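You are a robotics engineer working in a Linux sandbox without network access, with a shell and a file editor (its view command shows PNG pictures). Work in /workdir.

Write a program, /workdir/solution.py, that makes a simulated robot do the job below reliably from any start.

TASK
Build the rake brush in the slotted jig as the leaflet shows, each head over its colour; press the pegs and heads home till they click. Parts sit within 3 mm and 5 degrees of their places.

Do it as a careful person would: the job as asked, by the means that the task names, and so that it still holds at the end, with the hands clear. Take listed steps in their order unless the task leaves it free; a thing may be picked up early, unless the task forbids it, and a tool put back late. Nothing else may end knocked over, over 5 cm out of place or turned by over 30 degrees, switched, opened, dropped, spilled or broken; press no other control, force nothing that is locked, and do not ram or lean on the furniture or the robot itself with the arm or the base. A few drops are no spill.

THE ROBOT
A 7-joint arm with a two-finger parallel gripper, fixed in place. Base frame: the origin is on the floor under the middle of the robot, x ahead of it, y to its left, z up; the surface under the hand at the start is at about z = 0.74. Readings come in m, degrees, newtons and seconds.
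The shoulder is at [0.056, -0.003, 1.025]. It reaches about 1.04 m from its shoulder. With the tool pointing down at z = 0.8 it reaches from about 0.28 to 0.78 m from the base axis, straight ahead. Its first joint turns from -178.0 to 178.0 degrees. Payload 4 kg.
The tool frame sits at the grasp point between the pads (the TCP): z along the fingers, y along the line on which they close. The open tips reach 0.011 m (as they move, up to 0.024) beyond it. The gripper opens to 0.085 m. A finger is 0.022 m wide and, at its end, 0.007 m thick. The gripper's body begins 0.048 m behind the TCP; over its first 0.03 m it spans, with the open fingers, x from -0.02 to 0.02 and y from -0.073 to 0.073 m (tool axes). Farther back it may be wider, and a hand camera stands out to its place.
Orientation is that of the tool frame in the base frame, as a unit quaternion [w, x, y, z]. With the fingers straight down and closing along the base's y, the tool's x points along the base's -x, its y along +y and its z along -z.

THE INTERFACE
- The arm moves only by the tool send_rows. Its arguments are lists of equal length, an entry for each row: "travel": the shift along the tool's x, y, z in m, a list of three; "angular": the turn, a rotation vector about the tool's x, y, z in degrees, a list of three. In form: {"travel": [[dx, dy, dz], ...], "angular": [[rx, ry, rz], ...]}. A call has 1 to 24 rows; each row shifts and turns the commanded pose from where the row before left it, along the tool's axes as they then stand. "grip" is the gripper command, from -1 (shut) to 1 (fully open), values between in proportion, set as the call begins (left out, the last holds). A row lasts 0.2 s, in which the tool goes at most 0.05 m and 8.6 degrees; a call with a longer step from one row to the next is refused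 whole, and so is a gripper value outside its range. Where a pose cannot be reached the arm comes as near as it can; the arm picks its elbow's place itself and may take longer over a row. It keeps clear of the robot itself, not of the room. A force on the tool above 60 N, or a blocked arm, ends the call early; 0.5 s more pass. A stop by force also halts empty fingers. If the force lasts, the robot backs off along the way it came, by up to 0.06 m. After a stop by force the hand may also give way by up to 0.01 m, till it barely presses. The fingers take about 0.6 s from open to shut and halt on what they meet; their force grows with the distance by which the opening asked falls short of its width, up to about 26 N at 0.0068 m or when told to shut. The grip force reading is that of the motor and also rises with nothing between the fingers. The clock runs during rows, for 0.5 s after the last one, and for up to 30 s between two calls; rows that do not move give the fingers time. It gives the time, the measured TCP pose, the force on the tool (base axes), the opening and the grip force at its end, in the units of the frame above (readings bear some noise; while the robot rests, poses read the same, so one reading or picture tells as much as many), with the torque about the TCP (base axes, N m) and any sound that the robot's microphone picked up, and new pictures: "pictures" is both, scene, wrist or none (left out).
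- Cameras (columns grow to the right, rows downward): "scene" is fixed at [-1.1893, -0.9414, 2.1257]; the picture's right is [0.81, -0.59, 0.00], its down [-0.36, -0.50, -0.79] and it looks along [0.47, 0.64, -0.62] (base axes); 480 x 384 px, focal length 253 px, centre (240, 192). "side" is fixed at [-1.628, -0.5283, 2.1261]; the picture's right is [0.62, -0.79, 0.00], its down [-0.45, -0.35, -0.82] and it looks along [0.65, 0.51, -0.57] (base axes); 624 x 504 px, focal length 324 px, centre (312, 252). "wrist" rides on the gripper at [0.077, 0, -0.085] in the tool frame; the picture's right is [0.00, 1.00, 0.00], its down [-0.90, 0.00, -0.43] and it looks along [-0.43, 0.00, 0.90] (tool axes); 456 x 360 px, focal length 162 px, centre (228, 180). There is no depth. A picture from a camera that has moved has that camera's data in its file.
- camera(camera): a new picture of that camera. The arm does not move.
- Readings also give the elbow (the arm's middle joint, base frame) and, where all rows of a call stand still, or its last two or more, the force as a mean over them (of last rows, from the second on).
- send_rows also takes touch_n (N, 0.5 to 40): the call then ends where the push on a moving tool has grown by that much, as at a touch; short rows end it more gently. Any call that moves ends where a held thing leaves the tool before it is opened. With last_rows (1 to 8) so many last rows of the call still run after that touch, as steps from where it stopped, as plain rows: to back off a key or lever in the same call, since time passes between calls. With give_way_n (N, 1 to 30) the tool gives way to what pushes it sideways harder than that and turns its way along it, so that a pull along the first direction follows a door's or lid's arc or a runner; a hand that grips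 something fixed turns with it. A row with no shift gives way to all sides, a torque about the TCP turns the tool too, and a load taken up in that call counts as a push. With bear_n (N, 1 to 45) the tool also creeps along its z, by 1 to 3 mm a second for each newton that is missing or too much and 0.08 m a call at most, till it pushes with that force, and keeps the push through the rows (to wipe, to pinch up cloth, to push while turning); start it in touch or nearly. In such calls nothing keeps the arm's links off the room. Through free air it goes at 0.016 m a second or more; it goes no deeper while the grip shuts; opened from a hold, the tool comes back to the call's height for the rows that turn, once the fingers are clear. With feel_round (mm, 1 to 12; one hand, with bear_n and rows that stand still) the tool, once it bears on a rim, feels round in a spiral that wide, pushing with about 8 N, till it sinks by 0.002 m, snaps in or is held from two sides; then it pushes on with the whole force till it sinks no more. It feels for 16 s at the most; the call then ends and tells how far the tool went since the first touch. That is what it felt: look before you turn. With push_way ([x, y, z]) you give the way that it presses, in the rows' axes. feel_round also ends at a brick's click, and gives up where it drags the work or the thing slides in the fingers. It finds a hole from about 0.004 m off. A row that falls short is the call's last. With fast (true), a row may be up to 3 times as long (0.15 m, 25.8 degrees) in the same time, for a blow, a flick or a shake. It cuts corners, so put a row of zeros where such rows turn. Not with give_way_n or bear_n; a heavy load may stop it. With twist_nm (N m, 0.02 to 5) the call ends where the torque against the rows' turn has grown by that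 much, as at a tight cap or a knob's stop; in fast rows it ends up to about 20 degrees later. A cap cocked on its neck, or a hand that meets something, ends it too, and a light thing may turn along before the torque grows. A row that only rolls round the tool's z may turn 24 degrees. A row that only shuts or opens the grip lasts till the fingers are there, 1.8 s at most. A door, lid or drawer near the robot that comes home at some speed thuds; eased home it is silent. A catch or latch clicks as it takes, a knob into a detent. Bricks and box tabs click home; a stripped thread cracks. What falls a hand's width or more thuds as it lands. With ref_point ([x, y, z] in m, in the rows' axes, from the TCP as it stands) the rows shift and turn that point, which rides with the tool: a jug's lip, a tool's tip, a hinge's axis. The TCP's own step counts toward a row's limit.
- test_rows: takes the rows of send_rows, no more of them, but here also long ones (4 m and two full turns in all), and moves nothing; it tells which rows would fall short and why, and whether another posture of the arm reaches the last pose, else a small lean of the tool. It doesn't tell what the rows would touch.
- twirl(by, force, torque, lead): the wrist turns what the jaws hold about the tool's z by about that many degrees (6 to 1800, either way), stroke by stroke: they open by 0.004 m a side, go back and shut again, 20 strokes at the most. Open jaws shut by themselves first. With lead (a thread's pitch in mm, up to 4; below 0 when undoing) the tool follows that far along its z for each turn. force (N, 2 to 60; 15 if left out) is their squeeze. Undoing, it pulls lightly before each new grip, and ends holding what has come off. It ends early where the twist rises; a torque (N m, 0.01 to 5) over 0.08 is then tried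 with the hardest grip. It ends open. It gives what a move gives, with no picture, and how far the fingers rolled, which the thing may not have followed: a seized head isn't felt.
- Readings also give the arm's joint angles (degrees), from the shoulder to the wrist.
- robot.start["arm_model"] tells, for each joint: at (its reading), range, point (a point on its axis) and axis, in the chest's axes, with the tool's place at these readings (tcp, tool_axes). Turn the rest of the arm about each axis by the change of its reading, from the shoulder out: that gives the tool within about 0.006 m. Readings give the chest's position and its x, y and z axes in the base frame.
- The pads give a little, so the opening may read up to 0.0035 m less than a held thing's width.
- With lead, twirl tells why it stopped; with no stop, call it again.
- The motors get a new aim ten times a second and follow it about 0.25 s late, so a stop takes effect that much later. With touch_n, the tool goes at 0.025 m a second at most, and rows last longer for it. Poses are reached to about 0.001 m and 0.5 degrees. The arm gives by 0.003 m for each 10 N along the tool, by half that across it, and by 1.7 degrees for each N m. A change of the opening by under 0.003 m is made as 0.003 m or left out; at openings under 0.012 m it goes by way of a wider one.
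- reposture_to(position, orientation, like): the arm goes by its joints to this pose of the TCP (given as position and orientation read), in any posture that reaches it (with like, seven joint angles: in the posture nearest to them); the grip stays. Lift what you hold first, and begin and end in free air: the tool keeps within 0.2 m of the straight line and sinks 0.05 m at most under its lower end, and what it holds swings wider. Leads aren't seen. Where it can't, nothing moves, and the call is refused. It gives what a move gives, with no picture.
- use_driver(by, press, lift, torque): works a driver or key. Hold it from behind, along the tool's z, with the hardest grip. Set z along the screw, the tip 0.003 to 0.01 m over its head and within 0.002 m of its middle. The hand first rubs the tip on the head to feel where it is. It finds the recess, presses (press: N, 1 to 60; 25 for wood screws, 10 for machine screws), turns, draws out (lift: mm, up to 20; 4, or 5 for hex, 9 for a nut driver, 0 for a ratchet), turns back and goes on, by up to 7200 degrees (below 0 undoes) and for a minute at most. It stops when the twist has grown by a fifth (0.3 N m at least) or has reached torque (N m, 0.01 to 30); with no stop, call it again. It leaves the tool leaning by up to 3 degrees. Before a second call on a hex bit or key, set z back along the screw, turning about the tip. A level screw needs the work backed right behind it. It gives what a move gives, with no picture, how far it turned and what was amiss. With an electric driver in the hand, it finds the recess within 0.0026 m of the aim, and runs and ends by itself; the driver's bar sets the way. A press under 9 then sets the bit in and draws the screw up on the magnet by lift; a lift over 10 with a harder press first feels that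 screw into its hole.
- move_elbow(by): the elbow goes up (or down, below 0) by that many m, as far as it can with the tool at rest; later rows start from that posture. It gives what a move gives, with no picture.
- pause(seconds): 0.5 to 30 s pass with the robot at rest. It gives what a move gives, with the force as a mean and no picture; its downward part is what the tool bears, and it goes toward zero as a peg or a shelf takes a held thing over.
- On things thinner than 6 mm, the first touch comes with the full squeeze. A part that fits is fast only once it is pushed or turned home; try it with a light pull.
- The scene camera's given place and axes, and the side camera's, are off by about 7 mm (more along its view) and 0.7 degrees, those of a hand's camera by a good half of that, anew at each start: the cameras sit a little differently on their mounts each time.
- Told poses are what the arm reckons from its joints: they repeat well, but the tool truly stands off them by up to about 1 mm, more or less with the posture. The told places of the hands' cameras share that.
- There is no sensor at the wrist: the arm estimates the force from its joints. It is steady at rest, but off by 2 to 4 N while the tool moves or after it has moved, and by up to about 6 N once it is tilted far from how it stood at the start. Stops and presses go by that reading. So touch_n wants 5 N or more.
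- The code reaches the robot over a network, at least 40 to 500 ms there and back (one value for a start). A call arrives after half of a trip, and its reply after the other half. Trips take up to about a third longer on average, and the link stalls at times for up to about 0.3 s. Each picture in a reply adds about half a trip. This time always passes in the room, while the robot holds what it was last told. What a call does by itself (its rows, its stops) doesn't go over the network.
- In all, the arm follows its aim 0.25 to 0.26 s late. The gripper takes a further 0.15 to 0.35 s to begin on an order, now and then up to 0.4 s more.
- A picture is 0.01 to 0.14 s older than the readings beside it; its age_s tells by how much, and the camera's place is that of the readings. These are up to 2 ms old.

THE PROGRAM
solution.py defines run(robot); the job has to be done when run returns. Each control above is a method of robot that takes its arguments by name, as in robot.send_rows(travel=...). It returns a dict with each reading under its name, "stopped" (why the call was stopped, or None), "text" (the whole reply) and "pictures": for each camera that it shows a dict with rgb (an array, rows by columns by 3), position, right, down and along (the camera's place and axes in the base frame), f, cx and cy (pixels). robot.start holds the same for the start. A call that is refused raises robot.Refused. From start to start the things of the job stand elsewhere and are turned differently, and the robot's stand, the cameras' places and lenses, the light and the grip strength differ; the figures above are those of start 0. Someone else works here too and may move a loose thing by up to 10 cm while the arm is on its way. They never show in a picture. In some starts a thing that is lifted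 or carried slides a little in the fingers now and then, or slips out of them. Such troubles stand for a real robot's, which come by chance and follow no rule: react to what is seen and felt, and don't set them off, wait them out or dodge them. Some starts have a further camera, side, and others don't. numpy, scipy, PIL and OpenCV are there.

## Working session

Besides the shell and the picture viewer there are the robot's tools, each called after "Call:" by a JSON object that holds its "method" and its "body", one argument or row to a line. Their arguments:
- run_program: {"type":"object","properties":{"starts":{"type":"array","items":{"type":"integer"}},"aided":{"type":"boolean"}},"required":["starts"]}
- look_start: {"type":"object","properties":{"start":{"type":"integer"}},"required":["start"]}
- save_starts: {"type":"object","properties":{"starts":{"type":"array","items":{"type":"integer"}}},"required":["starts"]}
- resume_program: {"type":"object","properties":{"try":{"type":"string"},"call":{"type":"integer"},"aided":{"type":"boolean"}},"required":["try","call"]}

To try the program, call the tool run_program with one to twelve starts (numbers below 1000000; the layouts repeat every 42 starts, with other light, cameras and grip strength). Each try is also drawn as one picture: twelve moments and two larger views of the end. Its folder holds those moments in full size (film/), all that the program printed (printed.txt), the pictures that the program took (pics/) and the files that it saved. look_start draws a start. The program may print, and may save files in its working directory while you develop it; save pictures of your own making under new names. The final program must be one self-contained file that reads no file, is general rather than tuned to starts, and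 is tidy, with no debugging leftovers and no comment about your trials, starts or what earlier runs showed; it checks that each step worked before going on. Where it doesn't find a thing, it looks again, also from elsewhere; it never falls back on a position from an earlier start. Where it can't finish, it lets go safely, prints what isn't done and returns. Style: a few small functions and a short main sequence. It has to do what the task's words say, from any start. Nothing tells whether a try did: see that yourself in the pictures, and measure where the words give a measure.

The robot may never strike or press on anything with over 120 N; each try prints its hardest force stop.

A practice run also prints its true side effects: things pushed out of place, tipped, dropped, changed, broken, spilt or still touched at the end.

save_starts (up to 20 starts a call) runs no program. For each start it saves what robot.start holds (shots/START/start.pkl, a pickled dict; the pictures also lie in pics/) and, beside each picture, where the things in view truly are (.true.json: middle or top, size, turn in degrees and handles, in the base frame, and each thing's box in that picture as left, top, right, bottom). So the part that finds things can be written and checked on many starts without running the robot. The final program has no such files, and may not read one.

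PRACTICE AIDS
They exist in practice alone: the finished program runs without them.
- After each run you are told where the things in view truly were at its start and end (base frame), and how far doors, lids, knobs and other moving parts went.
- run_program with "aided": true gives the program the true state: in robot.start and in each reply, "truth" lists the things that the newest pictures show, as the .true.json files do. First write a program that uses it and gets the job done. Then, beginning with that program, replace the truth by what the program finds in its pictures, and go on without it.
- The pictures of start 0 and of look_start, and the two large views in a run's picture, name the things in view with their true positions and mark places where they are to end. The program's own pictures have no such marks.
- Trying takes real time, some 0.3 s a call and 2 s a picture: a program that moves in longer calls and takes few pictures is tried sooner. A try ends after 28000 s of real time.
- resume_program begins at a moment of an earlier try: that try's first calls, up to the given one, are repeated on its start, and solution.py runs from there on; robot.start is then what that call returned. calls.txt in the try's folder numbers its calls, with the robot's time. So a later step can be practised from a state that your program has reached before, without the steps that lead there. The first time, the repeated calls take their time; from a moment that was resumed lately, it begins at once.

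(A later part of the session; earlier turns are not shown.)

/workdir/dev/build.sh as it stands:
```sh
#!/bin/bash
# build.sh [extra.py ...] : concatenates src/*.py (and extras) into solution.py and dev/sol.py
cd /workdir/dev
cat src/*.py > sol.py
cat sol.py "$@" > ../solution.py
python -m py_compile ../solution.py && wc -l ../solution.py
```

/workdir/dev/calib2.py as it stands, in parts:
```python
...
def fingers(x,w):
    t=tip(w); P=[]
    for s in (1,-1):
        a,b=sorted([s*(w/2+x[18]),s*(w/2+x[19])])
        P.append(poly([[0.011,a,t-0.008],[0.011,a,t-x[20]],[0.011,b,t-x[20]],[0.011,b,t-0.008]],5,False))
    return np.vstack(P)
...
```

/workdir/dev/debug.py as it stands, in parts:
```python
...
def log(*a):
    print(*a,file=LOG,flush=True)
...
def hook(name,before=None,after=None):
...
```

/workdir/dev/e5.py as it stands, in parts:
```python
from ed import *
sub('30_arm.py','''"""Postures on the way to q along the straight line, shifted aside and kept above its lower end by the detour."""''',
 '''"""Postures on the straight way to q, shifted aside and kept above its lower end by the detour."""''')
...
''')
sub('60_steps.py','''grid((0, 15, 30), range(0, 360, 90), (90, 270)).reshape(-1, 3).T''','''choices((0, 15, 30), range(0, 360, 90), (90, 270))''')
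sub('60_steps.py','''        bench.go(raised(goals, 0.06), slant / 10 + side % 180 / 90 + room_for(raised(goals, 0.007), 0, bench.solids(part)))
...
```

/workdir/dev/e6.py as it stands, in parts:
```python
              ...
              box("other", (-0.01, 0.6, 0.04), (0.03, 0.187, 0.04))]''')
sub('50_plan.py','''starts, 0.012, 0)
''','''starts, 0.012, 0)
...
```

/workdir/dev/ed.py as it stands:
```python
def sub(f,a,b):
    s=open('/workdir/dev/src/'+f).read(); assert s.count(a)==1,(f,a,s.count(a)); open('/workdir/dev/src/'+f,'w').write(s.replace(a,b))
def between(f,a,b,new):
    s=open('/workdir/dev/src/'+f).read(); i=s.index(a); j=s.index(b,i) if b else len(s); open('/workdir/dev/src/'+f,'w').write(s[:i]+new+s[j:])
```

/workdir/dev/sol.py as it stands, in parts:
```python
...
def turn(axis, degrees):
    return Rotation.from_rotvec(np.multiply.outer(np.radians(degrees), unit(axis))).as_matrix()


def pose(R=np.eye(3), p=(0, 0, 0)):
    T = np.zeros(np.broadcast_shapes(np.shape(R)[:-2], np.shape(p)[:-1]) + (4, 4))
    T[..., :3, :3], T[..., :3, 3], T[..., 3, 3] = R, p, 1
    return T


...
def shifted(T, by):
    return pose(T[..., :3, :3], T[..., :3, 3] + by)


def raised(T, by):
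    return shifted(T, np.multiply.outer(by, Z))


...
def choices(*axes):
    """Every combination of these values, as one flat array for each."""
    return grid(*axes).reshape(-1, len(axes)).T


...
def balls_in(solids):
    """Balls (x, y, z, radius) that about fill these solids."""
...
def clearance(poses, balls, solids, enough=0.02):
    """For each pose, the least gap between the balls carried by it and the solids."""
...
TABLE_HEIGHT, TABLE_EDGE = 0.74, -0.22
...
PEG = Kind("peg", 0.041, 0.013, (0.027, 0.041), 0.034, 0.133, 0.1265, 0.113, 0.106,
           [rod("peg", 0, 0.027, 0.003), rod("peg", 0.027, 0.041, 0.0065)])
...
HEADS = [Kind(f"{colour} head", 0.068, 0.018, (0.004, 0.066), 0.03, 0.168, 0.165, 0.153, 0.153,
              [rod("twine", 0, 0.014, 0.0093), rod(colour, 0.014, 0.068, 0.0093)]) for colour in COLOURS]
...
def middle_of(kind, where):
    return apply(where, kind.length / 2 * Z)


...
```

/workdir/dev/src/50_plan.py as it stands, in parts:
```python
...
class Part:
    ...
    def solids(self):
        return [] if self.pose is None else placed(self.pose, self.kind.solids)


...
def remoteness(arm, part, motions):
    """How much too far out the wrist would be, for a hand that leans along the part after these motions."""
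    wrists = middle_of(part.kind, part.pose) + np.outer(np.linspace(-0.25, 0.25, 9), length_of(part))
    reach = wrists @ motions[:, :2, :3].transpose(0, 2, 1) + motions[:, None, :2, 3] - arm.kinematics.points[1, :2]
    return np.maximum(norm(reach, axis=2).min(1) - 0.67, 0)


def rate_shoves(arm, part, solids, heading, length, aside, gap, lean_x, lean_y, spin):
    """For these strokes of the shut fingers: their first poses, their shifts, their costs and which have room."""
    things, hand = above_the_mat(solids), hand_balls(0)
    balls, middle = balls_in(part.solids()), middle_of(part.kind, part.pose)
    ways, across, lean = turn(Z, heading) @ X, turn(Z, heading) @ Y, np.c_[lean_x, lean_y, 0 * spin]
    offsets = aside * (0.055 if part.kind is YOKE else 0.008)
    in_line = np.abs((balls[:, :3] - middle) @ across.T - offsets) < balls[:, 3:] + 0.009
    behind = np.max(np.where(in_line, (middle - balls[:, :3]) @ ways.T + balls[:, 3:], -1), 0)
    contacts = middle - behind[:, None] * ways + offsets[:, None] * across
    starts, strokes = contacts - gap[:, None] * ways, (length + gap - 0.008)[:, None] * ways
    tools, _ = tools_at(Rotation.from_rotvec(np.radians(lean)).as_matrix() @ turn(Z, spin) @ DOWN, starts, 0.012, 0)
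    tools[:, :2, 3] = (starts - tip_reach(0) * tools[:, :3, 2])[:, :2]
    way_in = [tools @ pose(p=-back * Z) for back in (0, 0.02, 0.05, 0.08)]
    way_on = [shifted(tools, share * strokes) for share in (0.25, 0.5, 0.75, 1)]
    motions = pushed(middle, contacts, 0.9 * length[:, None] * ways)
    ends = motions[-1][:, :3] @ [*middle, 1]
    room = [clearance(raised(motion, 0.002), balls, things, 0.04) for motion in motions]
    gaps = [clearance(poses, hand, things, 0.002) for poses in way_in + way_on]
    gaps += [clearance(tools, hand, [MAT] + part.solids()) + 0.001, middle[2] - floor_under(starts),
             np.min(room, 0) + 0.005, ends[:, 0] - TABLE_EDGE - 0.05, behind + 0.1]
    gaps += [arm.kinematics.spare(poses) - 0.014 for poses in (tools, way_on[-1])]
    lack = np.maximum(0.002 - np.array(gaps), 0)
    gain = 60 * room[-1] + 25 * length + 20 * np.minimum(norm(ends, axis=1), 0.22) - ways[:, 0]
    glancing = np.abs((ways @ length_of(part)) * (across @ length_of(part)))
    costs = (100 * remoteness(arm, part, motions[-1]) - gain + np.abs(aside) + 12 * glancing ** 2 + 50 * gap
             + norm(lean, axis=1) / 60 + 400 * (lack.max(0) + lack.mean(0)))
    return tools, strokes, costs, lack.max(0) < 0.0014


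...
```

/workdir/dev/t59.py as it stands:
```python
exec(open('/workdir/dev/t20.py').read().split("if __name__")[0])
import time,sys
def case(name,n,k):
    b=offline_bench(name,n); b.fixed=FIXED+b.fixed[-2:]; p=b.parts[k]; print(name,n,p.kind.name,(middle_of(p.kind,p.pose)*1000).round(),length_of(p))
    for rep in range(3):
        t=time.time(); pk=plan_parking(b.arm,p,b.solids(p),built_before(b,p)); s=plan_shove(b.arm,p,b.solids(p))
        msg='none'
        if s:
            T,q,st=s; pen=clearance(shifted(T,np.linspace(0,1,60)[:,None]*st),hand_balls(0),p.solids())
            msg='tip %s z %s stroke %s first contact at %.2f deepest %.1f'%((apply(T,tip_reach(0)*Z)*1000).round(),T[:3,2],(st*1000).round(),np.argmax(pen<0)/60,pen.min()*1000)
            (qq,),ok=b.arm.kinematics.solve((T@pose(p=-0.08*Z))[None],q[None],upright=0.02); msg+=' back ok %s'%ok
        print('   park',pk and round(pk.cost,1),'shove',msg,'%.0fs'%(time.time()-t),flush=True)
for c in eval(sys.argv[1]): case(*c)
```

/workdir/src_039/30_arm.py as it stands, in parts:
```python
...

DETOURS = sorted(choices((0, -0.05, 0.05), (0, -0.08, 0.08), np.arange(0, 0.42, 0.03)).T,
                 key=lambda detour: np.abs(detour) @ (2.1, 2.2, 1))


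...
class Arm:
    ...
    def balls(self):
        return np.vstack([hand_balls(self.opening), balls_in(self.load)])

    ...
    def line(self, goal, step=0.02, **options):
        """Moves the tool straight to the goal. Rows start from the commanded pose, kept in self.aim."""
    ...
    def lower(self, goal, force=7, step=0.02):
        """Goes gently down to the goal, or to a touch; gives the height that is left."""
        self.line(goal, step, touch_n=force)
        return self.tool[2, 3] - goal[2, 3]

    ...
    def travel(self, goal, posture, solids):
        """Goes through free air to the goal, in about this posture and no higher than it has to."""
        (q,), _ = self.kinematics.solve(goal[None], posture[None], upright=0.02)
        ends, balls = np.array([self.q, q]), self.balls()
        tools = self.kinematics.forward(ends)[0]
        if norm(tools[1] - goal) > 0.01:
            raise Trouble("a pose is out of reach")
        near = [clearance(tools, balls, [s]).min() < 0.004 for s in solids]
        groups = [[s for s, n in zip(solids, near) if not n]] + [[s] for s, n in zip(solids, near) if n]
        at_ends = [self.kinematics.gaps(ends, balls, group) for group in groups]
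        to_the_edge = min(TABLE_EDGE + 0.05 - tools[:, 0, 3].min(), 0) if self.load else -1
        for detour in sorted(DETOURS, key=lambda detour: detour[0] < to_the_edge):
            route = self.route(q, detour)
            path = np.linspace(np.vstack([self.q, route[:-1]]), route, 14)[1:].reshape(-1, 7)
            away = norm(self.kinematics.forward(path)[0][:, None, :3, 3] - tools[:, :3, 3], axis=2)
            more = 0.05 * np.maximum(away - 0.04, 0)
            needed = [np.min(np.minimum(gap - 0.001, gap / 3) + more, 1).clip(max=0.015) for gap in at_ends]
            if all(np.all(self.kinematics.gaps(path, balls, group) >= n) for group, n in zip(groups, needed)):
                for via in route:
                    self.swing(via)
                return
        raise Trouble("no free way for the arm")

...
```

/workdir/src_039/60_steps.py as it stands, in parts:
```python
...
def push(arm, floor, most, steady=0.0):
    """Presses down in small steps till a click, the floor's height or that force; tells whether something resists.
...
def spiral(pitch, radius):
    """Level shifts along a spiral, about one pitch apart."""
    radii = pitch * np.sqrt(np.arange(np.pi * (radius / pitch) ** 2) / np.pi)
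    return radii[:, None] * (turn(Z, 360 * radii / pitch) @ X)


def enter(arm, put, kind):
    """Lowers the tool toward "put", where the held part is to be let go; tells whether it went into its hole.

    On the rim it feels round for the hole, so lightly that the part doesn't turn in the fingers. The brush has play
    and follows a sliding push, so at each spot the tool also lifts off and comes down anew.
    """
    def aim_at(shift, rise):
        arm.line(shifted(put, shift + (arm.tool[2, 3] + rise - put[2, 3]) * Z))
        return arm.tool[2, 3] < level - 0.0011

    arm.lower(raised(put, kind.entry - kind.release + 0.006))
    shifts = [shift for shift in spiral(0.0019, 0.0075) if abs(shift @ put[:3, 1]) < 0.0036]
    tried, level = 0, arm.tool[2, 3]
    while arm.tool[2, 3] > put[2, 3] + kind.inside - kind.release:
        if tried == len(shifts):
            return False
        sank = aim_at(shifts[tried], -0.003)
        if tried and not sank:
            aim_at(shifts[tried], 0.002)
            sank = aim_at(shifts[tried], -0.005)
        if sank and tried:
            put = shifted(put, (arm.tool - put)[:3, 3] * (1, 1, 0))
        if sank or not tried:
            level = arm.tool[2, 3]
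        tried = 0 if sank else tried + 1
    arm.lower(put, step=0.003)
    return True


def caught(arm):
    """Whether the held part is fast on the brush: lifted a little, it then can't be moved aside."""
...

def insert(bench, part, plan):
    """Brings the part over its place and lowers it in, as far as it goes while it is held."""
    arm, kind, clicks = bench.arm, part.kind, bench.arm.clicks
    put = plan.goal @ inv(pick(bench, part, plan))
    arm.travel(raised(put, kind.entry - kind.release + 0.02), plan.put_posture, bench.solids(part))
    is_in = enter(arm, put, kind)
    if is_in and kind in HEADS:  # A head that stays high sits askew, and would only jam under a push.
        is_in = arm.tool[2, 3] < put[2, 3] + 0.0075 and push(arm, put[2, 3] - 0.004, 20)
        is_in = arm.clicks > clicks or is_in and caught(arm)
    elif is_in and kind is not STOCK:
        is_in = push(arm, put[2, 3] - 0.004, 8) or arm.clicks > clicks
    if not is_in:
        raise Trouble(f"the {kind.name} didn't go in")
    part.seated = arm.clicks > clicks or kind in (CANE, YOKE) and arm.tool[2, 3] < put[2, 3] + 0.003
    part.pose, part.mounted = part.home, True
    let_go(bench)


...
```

```bash
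cd /workdir/dev; cat > e9.py <<'E'
exec(open('ed.py').read())
sub('50_plan.py','''    balls, middle = balls_in(part.solids()), middle_of(part.kind, part.pose)
    ways, across''','''    balls = balls_in(part.solids())
    middle = np.average(balls[:, :3], 0, balls[:, 3] ** 3)
    ways, across''')
between('60_steps.py','def enter(','def insert(','''def caught(arm, lift):
    """Whether the held part is fast on the brush: lifted by so much, it then can't be moved aside."""
    start = arm.tool
    lifted = raised(start, lift)
    arm.line(lifted)
    fast = bool(arm.line(lifted @ pose(p=0.014 * Y), touch_n=8)["stopped"])
    arm.line(lifted)
    if fast:
        arm.lower(start)
    return fast


def enter(arm, put, kind):
    """Lowers the tool toward "put", where the held part is to be let go; tells whether it went into its hole.

    On the rim it feels round for the hole, lightly, as the part may turn in the fingers. The brush has play and
    follows a sliding push, so at each spot the tool also lifts off and comes down anew.
    """
    def aim_at(shift, rise):
        arm.line(shifted(put, shift + (arm.tool[2, 3] + rise - put[2, 3]) * Z))
        return arm.tool[2, 3] < level - 0.0011

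    arm.lower(raised(put, kind.entry - kind.release + 0.006))
    shifts = [shift for shift in spiral(0.0019, 0.0075) if abs(shift @ put[:3, 1]) < 0.0036]
    tried, searched, level = 0, False, arm.tool[2, 3]
    while arm.tool[2, 3] > put[2, 3] + kind.inside - kind.release:
        if tried == len(shifts):
            return False
        sank = aim_at(shifts[tried], -0.003)
        if tried and not sank:
            aim_at(shifts[tried], 0.002)
            sank, searched = aim_at(shifts[tried], -0.005), True
        if sank and tried:
            put = shifted(put, (arm.tool - put)[:3, 3] * (1, 1, 0))
        if sank or not tried:
            level = arm.tool[2, 3]
        tried = 0 if sank else tried + 1
    arm.lower(put, step=0.003)
    return caught(arm, 0.003) if searched and kind is PEG else True


''')
sub('60_steps.py','''    if is_in and kind in HEADS:  # A head that stays high sits askew, and would only jam under a push.
        is_in = arm.tool[2, 3] < put[2, 3] + 0.0075 and push(arm, put[2, 3] - 0.004, 20)
        is_in = arm.clicks > clicks or is_in and caught(arm)
''','''    if kind in HEADS:  # A head that stays high and loose sits askew, and would only jam under a push.
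        is_in = (arm.tool[2, 3] < put[2, 3] + 0.0075 or caught(arm, 0.016)) and push(arm, put[2, 3] - 0.004, 20)
        is_in = arm.clicks > clicks or is_in and caught(arm, 0.016)
''')
sub('30_arm.py','''DETOURS = sorted(choices((0, -0.05, 0.05), (0, -0.08, 0.08), np.arange(0, 0.42, 0.03)).T,
                 key=lambda detour: np.abs(detour) @ (2.1, 2.2, 1))
''','''DETOURS = choices((0, -0.05, 0.05), (0, -0.08, 0.08), np.arange(0, 0.42, 0.03)).T
''')
sub('30_arm.py','''        to_the_edge = min(TABLE_EDGE + 0.05 - tools[:, 0, 3].min(), 0) if self.load else -1
        for detour in sorted(DETOURS, key=lambda detour: detour[0] < to_the_edge):
''','''        by_the_edge = np.maximum(TABLE_EDGE + 0.05 - tools[:, 0, 3].min() + DETOURS @ (-1, 0, 0.25), 0)
        for detour in DETOURS[np.argsort(np.abs(DETOURS) @ (2.1, 2.2, 1) + 8 * by_the_edge * bool(self.load))]:
''')
sub('30_arm.py','''"""Goes through free air to the goal, in about this posture and no higher than it has to."""''','''"""Goes through free air to the goal, in about this posture; it keeps low, and a load away from the edge."""''')
E
python e9.py; ./build.sh debug.py; sed -i 's/pk=plan_parking(b.arm,p,b.solids(p),built_before(b,p))/pk=None/' t59.py; timeout 500 python t59.py "[('045_start421',373,8),('045_start421',406,8),('039_start135',508,8),('039_start127',50,7)]" ; grep -n 'make room' -B3 -A6 ../runs/038_start70/log.txt | grep -B4 -A5 'parking False' | head -30
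```

```text
1620 ../solution.py
045_start421 373 peg [-17.  76.   6.] [ 0.78 -0.63  0.  ]
   park None shove tip [11. 67. 11.] z [ 0.15 -0.63 -0.76] stroke [-103.   61.    0.] first contact at 0.03 deepest -1.2 back ok [ True] 14s
   park None shove tip [11. 67. 12.] z [ 0.29 -0.63 -0.72] stroke [-106.   57.    0.] first contact at 0.03 deepest -1.5 back ok [ True] 13s
   park None shove tip [11. 69. 11.] z [ 0.37 -0.47 -0.8 ] stroke [-108.   52.    0.] first contact at 0.02 deepest -2.5 back ok [ True] 12s
045_start421 406 peg [-20.  78.   7.] [ 0.71 -0.71 -0.  ]
   park None shove tip [ 8. 68.  8.] z [-0.02 -0.56 -0.83] stroke [-104.   62.    0.] first contact at 0.05 deepest -2.3 back ok [ True] 13s
   park None shove tip [ 7. 67. 14.] z [ 0.31 -0.72 -0.62] stroke [-99.  68.   0.] first contact at 0.00 deepest 0.0 back ok [ True] 15s
   park None shove tip [ 7. 67. 13.] z [ 0.3  -0.68 -0.67] stroke [-97.  67.   0.] first contact at 0.12 deepest -0.5 back ok [ True] 14s
039_start135 508 peg [-121.  364.    6.] [-0.85  0.53  0.  ]
   park None shove tip [-142.  382.   10.] z [ 0.61 -0.01 -0.79] stroke [ 81. -78.   0.] first contact at 0.02 deepest -7.0 back ok [ True] 4s
   park None shove tip [-150.  381.    9.] z [ 0.03  0.46 -0.89] stroke [ 86. -55.   0.] first contact at 0.02 deepest -5.8 back ok [ True] 4s
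   park None shove tip [-151.  375.    3.] z [ 0.08  0.06 -0.99] stroke [ 84. -49.   0.] first contact at 0.03 deepest -9.1 back ok [ True] 4s
039_start127 50 peg [  2. -75.   7.] [ 0.95 -0.3   0.  ]
   park None shove tip [ 40. -78.   4.] z [ 0.11  0.11 -0.99] stroke [-131.   -0.    0.] first contact at 0.05 deepest -9.3 back ok [ True] 11s
   park None shove tip [ 36. -79.   6.] z [ 0.26  0.15 -0.95] stroke [-126.   12.    0.] first contact at 0.02 deepest -8.7 back ok [ True] 10s
   park None shove tip [ 32. -76.   3.] z [ 0.1  -0.01 -1.  ] stroke [-123.    0.    0.] first contact at 0.02 deepest -9.6 back ok [ True] 10s
394-   #293 t517 send  [53.3, -262.8, 57.0] w85.1 [1.3, 0.3, -0.5]  
395-    fit yoke 0.65 [146.0, -281.0, 5.0]
396-  located yoke [146.0, -281.0, 5.0] true-est [-0.6, -0.5, 0.0] tilt 0/0 2.4s
397:== make room for yoke
398-  plan_parking False 0.4s
399-   #294 t549 send {'grip': -1.0} [53.2, -262.8, 57.0] w0.0 [1.3, 0.6, -0.5]  
400-   #295 t552 repo  [122.2, -253.2, 83.2] w0.0 [0.9, 3.0, -1.3]  
401-   #296 t556 send {'touch_n': 7} [182.2, -250.8, 29.7] w0.0 [0.3, 2.4, 0.6]  
402-   #297 t562 send {'touch_n': 12} [69.3, -197.9, 31.3] w0.0 [4.2, 1.7, 1.4] stopped in row 24: TOUCH; the commanded pose now lies on the row's line, as far along as t 
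403-   #298 t564 send  [182.3, -250.2, 31.6] w0.0 [-0.3, 3.4, -0.3]  
```

```bash
cd /workdir/dev; cat > e10.py <<'E'
exec(open('ed.py').read())
sub('50_plan.py','''    costs = (100 * remoteness(arm, part, motions[-1]) - gain + np.abs(aside) + 12 * glancing ** 2 + 50 * gap
             + norm(lean, axis=1) / 60 + 400 * (lack.max(0) + lack.mean(0)))
''','''    overlap = -np.min([clearance(shifted(tools, (gap + on)[:, None] * ways), hand, part.solids(), 0.005)
                       for on in (0.003, 0.008, 0.013)], 0)
    costs = (100 * remoteness(arm, part, motions[-1]) - gain + np.abs(aside) + 12 * glancing ** 2 + 50 * gap
             + norm(lean, axis=1) / 60 + 400 * (lack.max(0) + lack.mean(0)) - 700 * np.minimum(overlap, 0.005))
''')
E
python e10.py; ./build.sh debug.py; timeout 550 python t59.py "[('045_start421',373,8),('045_start421',406,8),('039_start135',508,8),('038_start70',293,6)]"
```

```text
1622 ../solution.py
045_start421 373 peg [-17.  76.   6.] [ 0.78 -0.63  0.  ]
   park None shove tip [13. 68. 15.] z [ 0.73 -0.44 -0.53] stroke [-110.   52.    0.] first contact at 0.00 deepest -4.5 back ok [ True] 15s
   park None shove tip [16. 67. 12.] z [ 0.51 -0.51 -0.69] stroke [-114.   53.    0.] first contact at 0.02 deepest -5.4 back ok [ True] 15s
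   park None shove tip [13. 64. 14.] z [ 0.55 -0.57 -0.61] stroke [-105.   65.    0.] first contact at 0.00 deepest -4.7 back ok [ True] 14s
045_start421 406 peg [-20.  78.   7.] [ 0.71 -0.71 -0.  ]
   park None shove tip [ 8. 65. 13.] z [ 0.32 -0.65 -0.69] stroke [-114.   48.    0.] first contact at 0.00 deepest -4.8 back ok [ True] 14s
   park None shove tip [ 9. 65. 12.] z [ 0.41 -0.49 -0.77] stroke [-101.   71.    0.] first contact at 0.02 deepest -4.6 back ok [ True] 13s
   park None shove tip [ 9. 67. 12.] z [ 0.55 -0.4  -0.73] stroke [-106.   59.    0.] first contact at 0.00 deepest -5.4 back ok [ True] 13s
039_start135 508 peg [-121.  364.    6.] [-0.85  0.53  0.  ]
   park None shove tip [-151.  387.    7.] z [ 0.03  0.32 -0.95] stroke [ 83. -73.   0.] first contact at 0.05 deepest -7.4 back ok [ True] 4s
   park None shove tip [-145.  382.    2.] z [ 0.02 -0.   -1.  ] stroke [ 80. -92.   0.] first contact at 0.03 deepest -9.1 back ok [ True] 4s
   park None shove tip [-145.  378.   10.] z [ 0.6  -0.23 -0.77] stroke [ 77. -60.   0.] first contact at 0.05 deepest -8.3 back ok [ True] 4s
038_start70 293 yoke [ 146. -281.    5.] [-0.58 -0.81 -0.  ]
   park None shove tip [ 134. -335.   10.] z [ 0.52 -0.34 -0.78] stroke [-119.   11.    0.] first contact at 0.02 deepest -5.2 back ok [ True] 25s
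   park None shove tip [ 140. -336.    9.] z [ 0.51 -0.42 -0.75] stroke [-125.   13.    0.] first contact at 0.05 deepest -5.1 back ok [ True] 31s
   park None shove tip [ 199. -245.   12.] z [ 0.66 -0.05 -0.75] stroke [-109.   50.    0.] first contact at 0.03 deepest -5.2 back ok [ True] 26s
```

```bash
cd /workdir/dev; cat mkresume.py; echo ----; tail -c 900 resume.py; grep -n '#36[5-9] \|#37[0-4] ' ../runs/045_start421/log.txt | cut -c1-100; sed -n '366,372p' ../runs/045_start421/calls.txt | cut -c1-100
```

```text
# mkresume.py run call -> resume.py (restores the bench state; append after debug.py)
import sys,pickle,glob,base64
d=pickle.load(open(glob.glob(f'/workdir/runs/*{sys.argv[1]}/dump.pkl')[-1],'rb'))['dump']; e=[x for x in d if x['n']<=int(sys.argv[2])][-1]
st={k:e.get(k,0) for k in ('base','offsets','eye','fixed','parts')}
open('/workdir/dev/resume.py','w').write('''
import base64
def _run(robot):
    st=pickle.loads(base64.b64decode(%r)); bench=Bench(robot); bench.arm.rebase(inv(st['base']),st['offsets']); bench.eye=st['eye']
    bench.fixed=[Solid(*x) for x in st['fixed']]; bench.first_leaflet=bench.leaflet=bench.fixed[-2].pose@inv(LEAFLET[0].pose); K={k.name:k for k in [STOCK,CANE,YOKE,PEG]+HEADS}
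    for i,((n,w,m),y) in enumerate(zip(st['parts'],[0,*ROW,0,-PEG_PLACE,PEG_PLACE,*ROW])):
        p=Part(K[n],y,CANE_HOLES[i-1] if n=='cane' else None); p.pose=w; p.mounted=p.seated=m
        p.racked=p.rack is not None and w is not None and np.allclose(w,p.rack); bench.parts.append(p)
    get_clear(bench); look_over(bench)
    todo=[p for p in bench.parts if not p.seated][:%d]
    print([persist(mount,bench,p,14) for p in todo])
'''%(base64.b64encode(pickle.dumps(st)),int(sys.argv[3])))
----
AAAAAAAAAAAAAAADwP5R0lGKMBGtpbmSUaoYBAACMBHRvb2yUaARoB0sAhZRoCYeUUpQoSwFLBEsEhpRoEYlDgIEEKCYAYla/nankFvz/7z//hGOx/lxWvwAAHHSIm/y+fqhQcDLM6z+u6Iak8rpAPwDeAR1NtN+/qDjJ7XuFjj88X91QRrTfv0KUFqixg16/5cwlgTDM679IGVvxODLNPwAAAAAAAAAAAAAAAAAAAAAAAAAAAAAAAAAAAAAAAPA/lHSUYnUu')); bench=Bench(robot); bench.arm.rebase(inv(st['base']),st['offsets']); bench.eye=st['eye']
    bench.fixed=[Solid(*x) for x in st['fixed']]; bench.first_leaflet=bench.leaflet=bench.fixed[-2].pose@inv(LEAFLET[0].pose); K={k.name:k for k in [STOCK,CANE,YOKE,PEG]+HEADS}
    for i,((n,w,m),y) in enumerate(zip(st['parts'],[0,*ROW,0,-PEG_PLACE,PEG_PLACE,*ROW])):
        p=Part(K[n],y,CANE_HOLES[i-1] if n=='cane' else None); p.pose=w; p.mounted=p.seated=m
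        p.racked=p.rack is not None and w is not None and np.allclose(w,p.rack); bench.parts.append(p)
    bench.arm.load=[Solid(*x) for x in st['load']]
    experiment(bench,st)
437:   #365 t605 repo  [7.7, 270.1, 159.2] w85.2 [1.1, 1.1, 1.3]  
438:   #366 t605 send  [7.6, 270.5, 159.3] w85.2 [1.4, 1.0, 1.0]  
453:   #367 t623 repo  [-70.7, 123.5, 117.5] w85.2 [-0.0, -0.4, 0.8]  
454:   #368 t624 repo  [-70.9, 123.7, 86.7] w85.2 [0.2, -0.7, 1.3]  
455:   #369 t625 send  [-70.5, 124.1, 86.8] w85.2 [0.2, -0.8, 1.4]  
456:   #370 t627 repo  [-70.2, 124.0, 117.1] w85.2 [-0.0, -0.8, -0.4]  
457:   #371 t630 repo  [-77.6, 96.4, 116.8] w85.2 [0.5, 0.6, 0.2]  
458:   #372 t631 repo  [-77.4, 96.4, 93.5] w85.2 [-0.6, 0.4, 0.7]  
459:   #373 t632 send  [-77.3, 96.5, 93.8] w85.2 [-0.6, 0.4, 0.7]  
464:   #374 t662 send {'grip': -1.0} [-77.3, 96.4, 93.7] w0.0 [-0.7, 0.3, 0.5]  
366 605.4 s send_rows
367 623.1 s reposture_to
368 624.1 s reposture_to
369 624.9 s send_rows
370 627.4 s reposture_to
371 629.9 s reposture_to
372 630.8 s reposture_to
```

```bash
cd /workdir/dev; python mkresume.py 045_start421 373 1; ./build.sh debug.py resume.py
```

```text
1633 ../solution.py
```

Call:
{"method": "resume_program", "body": {
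  "try": "045_start421",
  "call": 373
}}

```text
start 421: the program ran to its end; ended at 908 s after 122 calls; force stops 0; side effects: none; picture: runs/046_start421/film.png
truly, at the start (base frame, m): brush stock middle [0.534, 0.065, 0.751], turned -92.0 degrees; brush yoke middle [0.534, -0.35, 0.745], turned 161.0 degrees; short cane middle [0.737, 0.172, 0.778], turned -90.0 degrees; short cane middle [0.737, 0.131, 0.778], turned -90.0 degrees; short cane middle [0.737, 0.09, 0.778], turned -90.0 degrees; flax brush head middle [0.515, -0.112, 0.749], turned -143.0 degrees; pine brush head middle [0.559, -0.265, 0.749], turned 1.0 degrees; rush brush head middle [0.757, -0.335, 0.749], turned 129.0 degrees; heather brush head middle [0.565, -0.081, 0.749], turned 147.0 degrees; hemp brush head middle [0.652, -0.323, 0.749], turned -80.0 degrees; twine bridle middle [0.56, 0.285, 0.749], turned -90.0 degrees; brass collar middle [0.56, 0.36, 0.751], turned -90.0 degrees; new tuft middle [0.66, 0.33, 0.777], turned -90.0 degrees; paintbrush handle middle [0.65, 0.51, 0.799], turned -90.0 degrees
truly, at the end (base frame, m): brush stock middle [0.67, -0.1, 0.802], turned -90.0 degrees; brush yoke middle [0.67, -0.1, 0.868], turned -90.0 degrees; short cane middle [0.671, -0.057, 0.875], turned -180.0 degrees; short cane middle [0.67, -0.079, 0.875], turned 180.0 degrees; short cane middle [0.671, -0.1, 0.875], turned -90.0 degrees; short cane middle [0.671, -0.122, 0.875], turned -90.0 degrees; short cane middle [0.671, -0.144, 0.875], turned -90.0 degrees; flax brush head middle [0.515, -0.112, 0.749], turned -143.0 degrees; pine brush head middle [0.559, -0.265, 0.749], turned 1.0 degrees; heather brush head middle [0.516, 0.17, 0.749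], turned 179.0 degrees; hemp brush head middle [0.652, -0.323, 0.749], turned -80.0 degrees; locking peg middle [0.67, -0.034, 0.866], turned 78.0 degrees; locking peg middle [0.67, -0.166, 0.866], turned -45.0 degrees; rake brush leaflet middle [0.889, -0.175, 0.873], turned -87.0 degrees; new tuft middle [0.66, 0.33, 0.777], turned -90.0 degrees
[True]
calls 122 t 908 mounted 9 clicks 1 parked SHOVE peg cpu 95
```

```bash
cd /workdir/dev; N=$(awk '/== mount peg/{print prev; exit} /^   #/{prev=$1}' ../runs/045_start135/log.txt | tr -d '#'); echo $N; awk '/== mount peg/{f=1} f' ../runs/045_start135/log.txt | head -12 | cut -c1-110; cat > inject.py <<'E'

_pick=pick; ERR={'peg':[pose(p=0.034*Z)@pose(turn(X,a))@pose(p=-0.034*Z) for a in (9,-9,-12,6)],'head':[pose(p=s*Z) for s in (0.004,0.009,0.003,0.006,-0.003)]}
def pick(bench,part,plan,rough=False):
    hold=_pick(bench,part,plan,rough); q=ERR.get(part.kind.name.split()[-1])
    if q and not rough:
        e=q.pop(0); log('  INJECT',e[:3,3].round(4))
        if part.kind is PEG:
            g=plan.goal@inv(pose(p=plan.goal[:3,3])@pose()); R=pose(plan.goal[:3,:3]); e=inv(R)@e@R
        return hold@e
    return hold
hook('caught',after=lambda r,t,*a:log('  caught',r))
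E
```

```text
465
== mount peg
   #466 t1135 repo  [-49.2, -32.5, 259.2] w85.2 [-3.2, 0.9, -2.1]  
   #467 t1138 repo  [-104.9, -63.4, 175.2] w85.2 [-2.0, 1.4, -1.1]  
   #468 t1140 repo  [-160.2, -95.6, 90.3] w85.2 [-2.1, 0.2, -2.3]  
   #469 t1142 repo  [-110.8, -95.9, 90.1] w85.2 [-3.4, -2.6, -0.8]  
   #470 t1143 send  [-111.0, -96.0, 90.5] w85.2 [-4.2, -2.8, -0.6]  
   #471 t1147 repo  [-124.0, -95.6, 89.1] w85.2 [-1.9, 1.0, -1.6]  
   #472 t1150 repo  [-136.8, -96.5, 90.0] w85.2 [-1.5, 0.0, -0.5]  
   #473 t1150 send  [-136.6, -96.3, 89.9] w85.2 [-2.2, 0.3, -0.4]  
    fit peg 0.74 [-124.0, -29.0, 6.0]
  located peg [-124.0, -29.0, 6.0] no truth 4.6s
  pick cost 3.2 w13/30 [-124.0, -56.0, 27.0] z [ 0.01  0.71 -0.71] goal [0.0, -66.0, 113.0] put z [ 0.35  0.61
```

```bash
cd /workdir/dev; python mkresume.py 045_start135 473 7; ./build.sh debug.py inject.py resume.py
```

```text
1644 ../solution.py
```

Call:
{"method": "resume_program", "body": {
  "try": "045_start135",
  "call": 473
}}

```text
start 135: the program ran to its end; ended at 1236 s after 31 calls; force stops 0; side effects: none; picture: runs/047_start135/film.png
truly, at the start (base frame, m): brush stock middle [0.542, -0.005, 0.751], turned -84.0 degrees; brush yoke middle [0.803, -0.409, 0.745], turned -142.0 degrees; short cane middle [0.737, 0.172, 0.778], turned -90.0 degrees; short cane middle [0.737, 0.131, 0.778], turned -90.0 degrees; short cane middle [0.737, 0.09, 0.778], turned -90.0 degrees; short cane middle [0.737, 0.049, 0.778], turned -90.0 degrees; short cane middle [0.737, 0.008, 0.778], turned -90.0 degrees; flax brush head middle [0.703, -0.403, 0.757], turned -24.0 degrees; pine brush head middle [0.519, -0.332, 0.749], turned -49.0 degrees; rush brush head middle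 [0.581, -0.331, 0.749], turned 118.0 degrees; heather brush head middle [0.639, -0.336, 0.749], turned 77.0 degrees; hemp brush head middle [0.589, -0.262, 0.749], turned -110.0 degrees; locking peg middle [0.75, -0.079, 0.746], turned -131.0 degrees; twine bridle middle [0.56, 0.285, 0.749], turned -90.0 degrees; brass collar middle [0.56, 0.36, 0.751], turned -90.0 degrees; new tuft middle [0.66, 0.33, 0.777], turned -90.0 degrees
truly, at the end (base frame, m): brush stock middle [0.67, -0.1, 0.802], turned -90.0 degrees; brush yoke middle [0.671, -0.1, 0.868], turned -90.0 degrees; flax brush head middle [0.551, -0.038, 0.749], turned -92.0 degrees; pine brush head middle [0.519, -0.332, 0.749], turned -49.0 degrees; rush brush head middle [0.581, -0.331, 0.749], turned 118.0 degrees; heather brush head middle [0.639, -0.336, 0.749], turned 77.0 degrees; locking peg middle [0.546, -0.129, 0.746], turned 179.0 degrees; rake brush leaflet middle [0.894, -0.1, 0.873], turned -90.0 degrees; twine bridle middle [0.56, 0.285, 0.749], turned -90.0 degrees; brass collar middle [0.56, 0.36, 0.751], turned -90.0 degrees; madder ink bottle middle [0.56, -0.49, 0.775], turned -95.0 degrees
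EXC TypeError('<lambda>() takes 3 positional arguments but 4 were given')
calls 31 t 1236 mounted 7 clicks 0 parked cpu 29
```

```bash
cd /workdir; grep -v '^   #' runs/047_start135/log.txt | grep -v '  find' | grep -v '    fit ' | grep -v leaflet | grep -v located | cut -c1-130
```

```text
== mount peg
Traceback (most recent call last):
  File "solution.py", line 1613, in run
    try: _run(spy)
         ~~~~^^^^^
  File "solution.py", line 1644, in _run
    print([persist(mount,bench,p,14) for p in todo])
           ~~~~~~~^^^^^^^^^^^^^^^^^^
  File "solution.py", line 1501, in persist
    if step(bench, part):
       ~~~~^^^^^^^^^^^^^
  File "solution.py", line 1569, in g
    try: r=f(*a,**k)
           ~^^^^^^^^
  File "solution.py", line 1485, in mount
    insert(bench, part, plan)
    ~~~~~~^^^^^^^^^^^^^^^^^^^
  File "solution.py", line 1365, in insert
    put = plan.goal @ inv(pick(bench, part, plan))
                          ~~~~^^^^^^^^^^^^^^^^^^^
  File "solution.py", line 1626, in pick
    hold=_pick(bench,part,plan,rough); q=ERR.get(part.kind.name.split()[-1])
  File "solution.py", line 1567, in g
    if before: before(*a,**k)
               ~~~~~~^^^^^^^^
TypeError: <lambda>() takes 3 positional arguments but 4 were given
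```

```bash
cd /workdir/dev; sed -i 's/hold=_pick(bench,part,plan,rough)/hold=_pick(bench,part,plan,rough=rough)/' inject.py; ./build.sh debug.py inject.py resume.py
```

```text
1644 ../solution.py
```

Call:
{"method": "resume_program", "body": {
  "try": "045_start135",
  "call": 473
}}

```text
start 135: the program ran to its end; ended at 8186 s after 2897 calls; force stops 0; side effects: rake flax is still touched; picture: runs/048_start135/film.png
truly, at the start (base frame, m): brush stock middle [0.542, -0.005, 0.751], turned -84.0 degrees; brush yoke middle [0.803, -0.409, 0.745], turned -142.0 degrees; short cane middle [0.737, 0.172, 0.778], turned -90.0 degrees; short cane middle [0.737, 0.131, 0.778], turned -90.0 degrees; short cane middle [0.737, 0.09, 0.778], turned -90.0 degrees; short cane middle [0.737, 0.049, 0.778], turned -90.0 degrees; short cane middle [0.737, 0.008, 0.778], turned -90.0 degrees; flax brush head middle [0.703, -0.403, 0.757], turned -24.0 degrees; pine brush head middle [0.519, -0.332, 0.749], turned -49.0 degrees; rush brush head middle [0.581, -0.331, 0.749], turned 118.0 degrees; heather brush head middle [0.639, -0.336, 0.749], turned 77.0 degrees; hemp brush head middle [0.589, -0.262, 0.749], turned -110.0 degrees; locking peg middle [0.75, -0.079, 0.746], turned -131.0 degrees; twine bridle middle [0.56, 0.285, 0.749], turned -90.0 degrees; brass collar middle [0.56, 0.36, 0.751], turned -90.0 degrees; new tuft middle [0.66, 0.33, 0.777], turned -90.0 degrees
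truly, at the end (base frame, m): brush stock middle [0.602, -0.2, 0.751], turned -108.0 degrees; brush yoke middle [0.539, -0.179, 0.751], turned -108.0 degrees; short cane middle [0.546, -0.135, 0.75], turned 65.0 degrees; short cane middle [0.539, -0.156, 0.75], turned -103.0 degrees; short cane middle [0.532, -0.177, 0.75], turned 65.0 degrees; short cane middle [0.525, -0.198, 0.75], turned 64.0 degrees; short cane middle [0.519, -0.219, 0.75], turned -109.0 degrees; flax brush head middle [0.67, -0.055, 0.924], turned -77.0 degrees; pine brush head middle [0.529, -0.278, 0.749], turned 70.0 degrees; rush brush head middle [0.614, -0.151, 0.749], turned -175.0 degrees; heather brush head middle [0.551, -0.088, 0.749], turned 91.0 degrees; hemp brush head middle [0.584, -0.323, 0.749], turned 69.0 degrees; locking peg middle [0.561, -0.117, 0.751], turned 72.0 degrees; locking peg middle [0.52, -0.242, 0.751], turned -108.0 degrees; rake brush leaflet middle [0.894, -0.1, 0.873], turned -90.0 degrees
 in.
Trying again: something is in the way at the hemp head.
Trying again: the heather head didn't go in.
Trying again: the heather head didn't go in.
Trying again: the heather head didn't go in.
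Trying again: the heather head didn't go in.
Trying again: the heather head didn't go in.
Trying again: the heather head didn't go in.
Trying again: the heather head didn't go in.
Trying again: the heather head didn't go in.
Trying again: the heather head didn't go in.
Trying again: the heather head didn't go in.
Trying again: the rush head didn't go in.
Trying again: the rush head didn't go in.
Trying again: something is in the way at the rush head.
Trying again: something is in the way at the rush head.
Trying again: something is in the way at the rush head.
Trying again: something is in the way at the rush head.
Trying again: something is in the way at the rush head.
Trying again: something is in the way at the rush head.
Trying again: something is in the way at the rush head.
Trying again: something is in the way at the rush head.
Trying again: something is in the way at the flax head.
Trying again: something is in the way at the flax head.
Trying again: something is in the way at the pine head.
Trying again: something is in the way at the pine head.
Trying again: something is in the way at the pine head.
Trying again: something is in the way at the pine head.
Trying again: something is in the way at the hemp head.
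Trying again: something is in the way at the hemp head.
Trying again: something is in the way at the pine head.
Trying again: something is in the way at the pine head.
Trying again: something is in the way at the pine head.
Trying again: something is in the way at the pine head.
Trying again: something is in the way at the pine head.
Trying again: something is in the way at the pine head.
Trying again: the flax head didn't go in.
Trying again: the flax head didn't go in.
Trying again: the flax head didn't go in.
Trying again: the flax head didn't go in.
Trying again: the flax head didn't go in.
Trying again: the flax head didn't go in.
Trying again: the flax head didn't go in.
Trying again: the flax head didn't go in.
Trying again: the flax head didn't go in.
[True, True, False, False, False, False, False]
calls 2897 t 8186 mounted 9 clicks 2 parked [peg 17 [3.0, -1.0]] [peg 68 [0.0, -7.0]] [peg 19 [-1.0, 0.0]] peg [peg 13 [0.0, 2.0]] [hemp 49 [-2.0, -2.0]] hemp SHOVE hemp heat heat heat heat rush SHOVE SHOVE SHOVE flax flax flax flax flax cpu 1841
```

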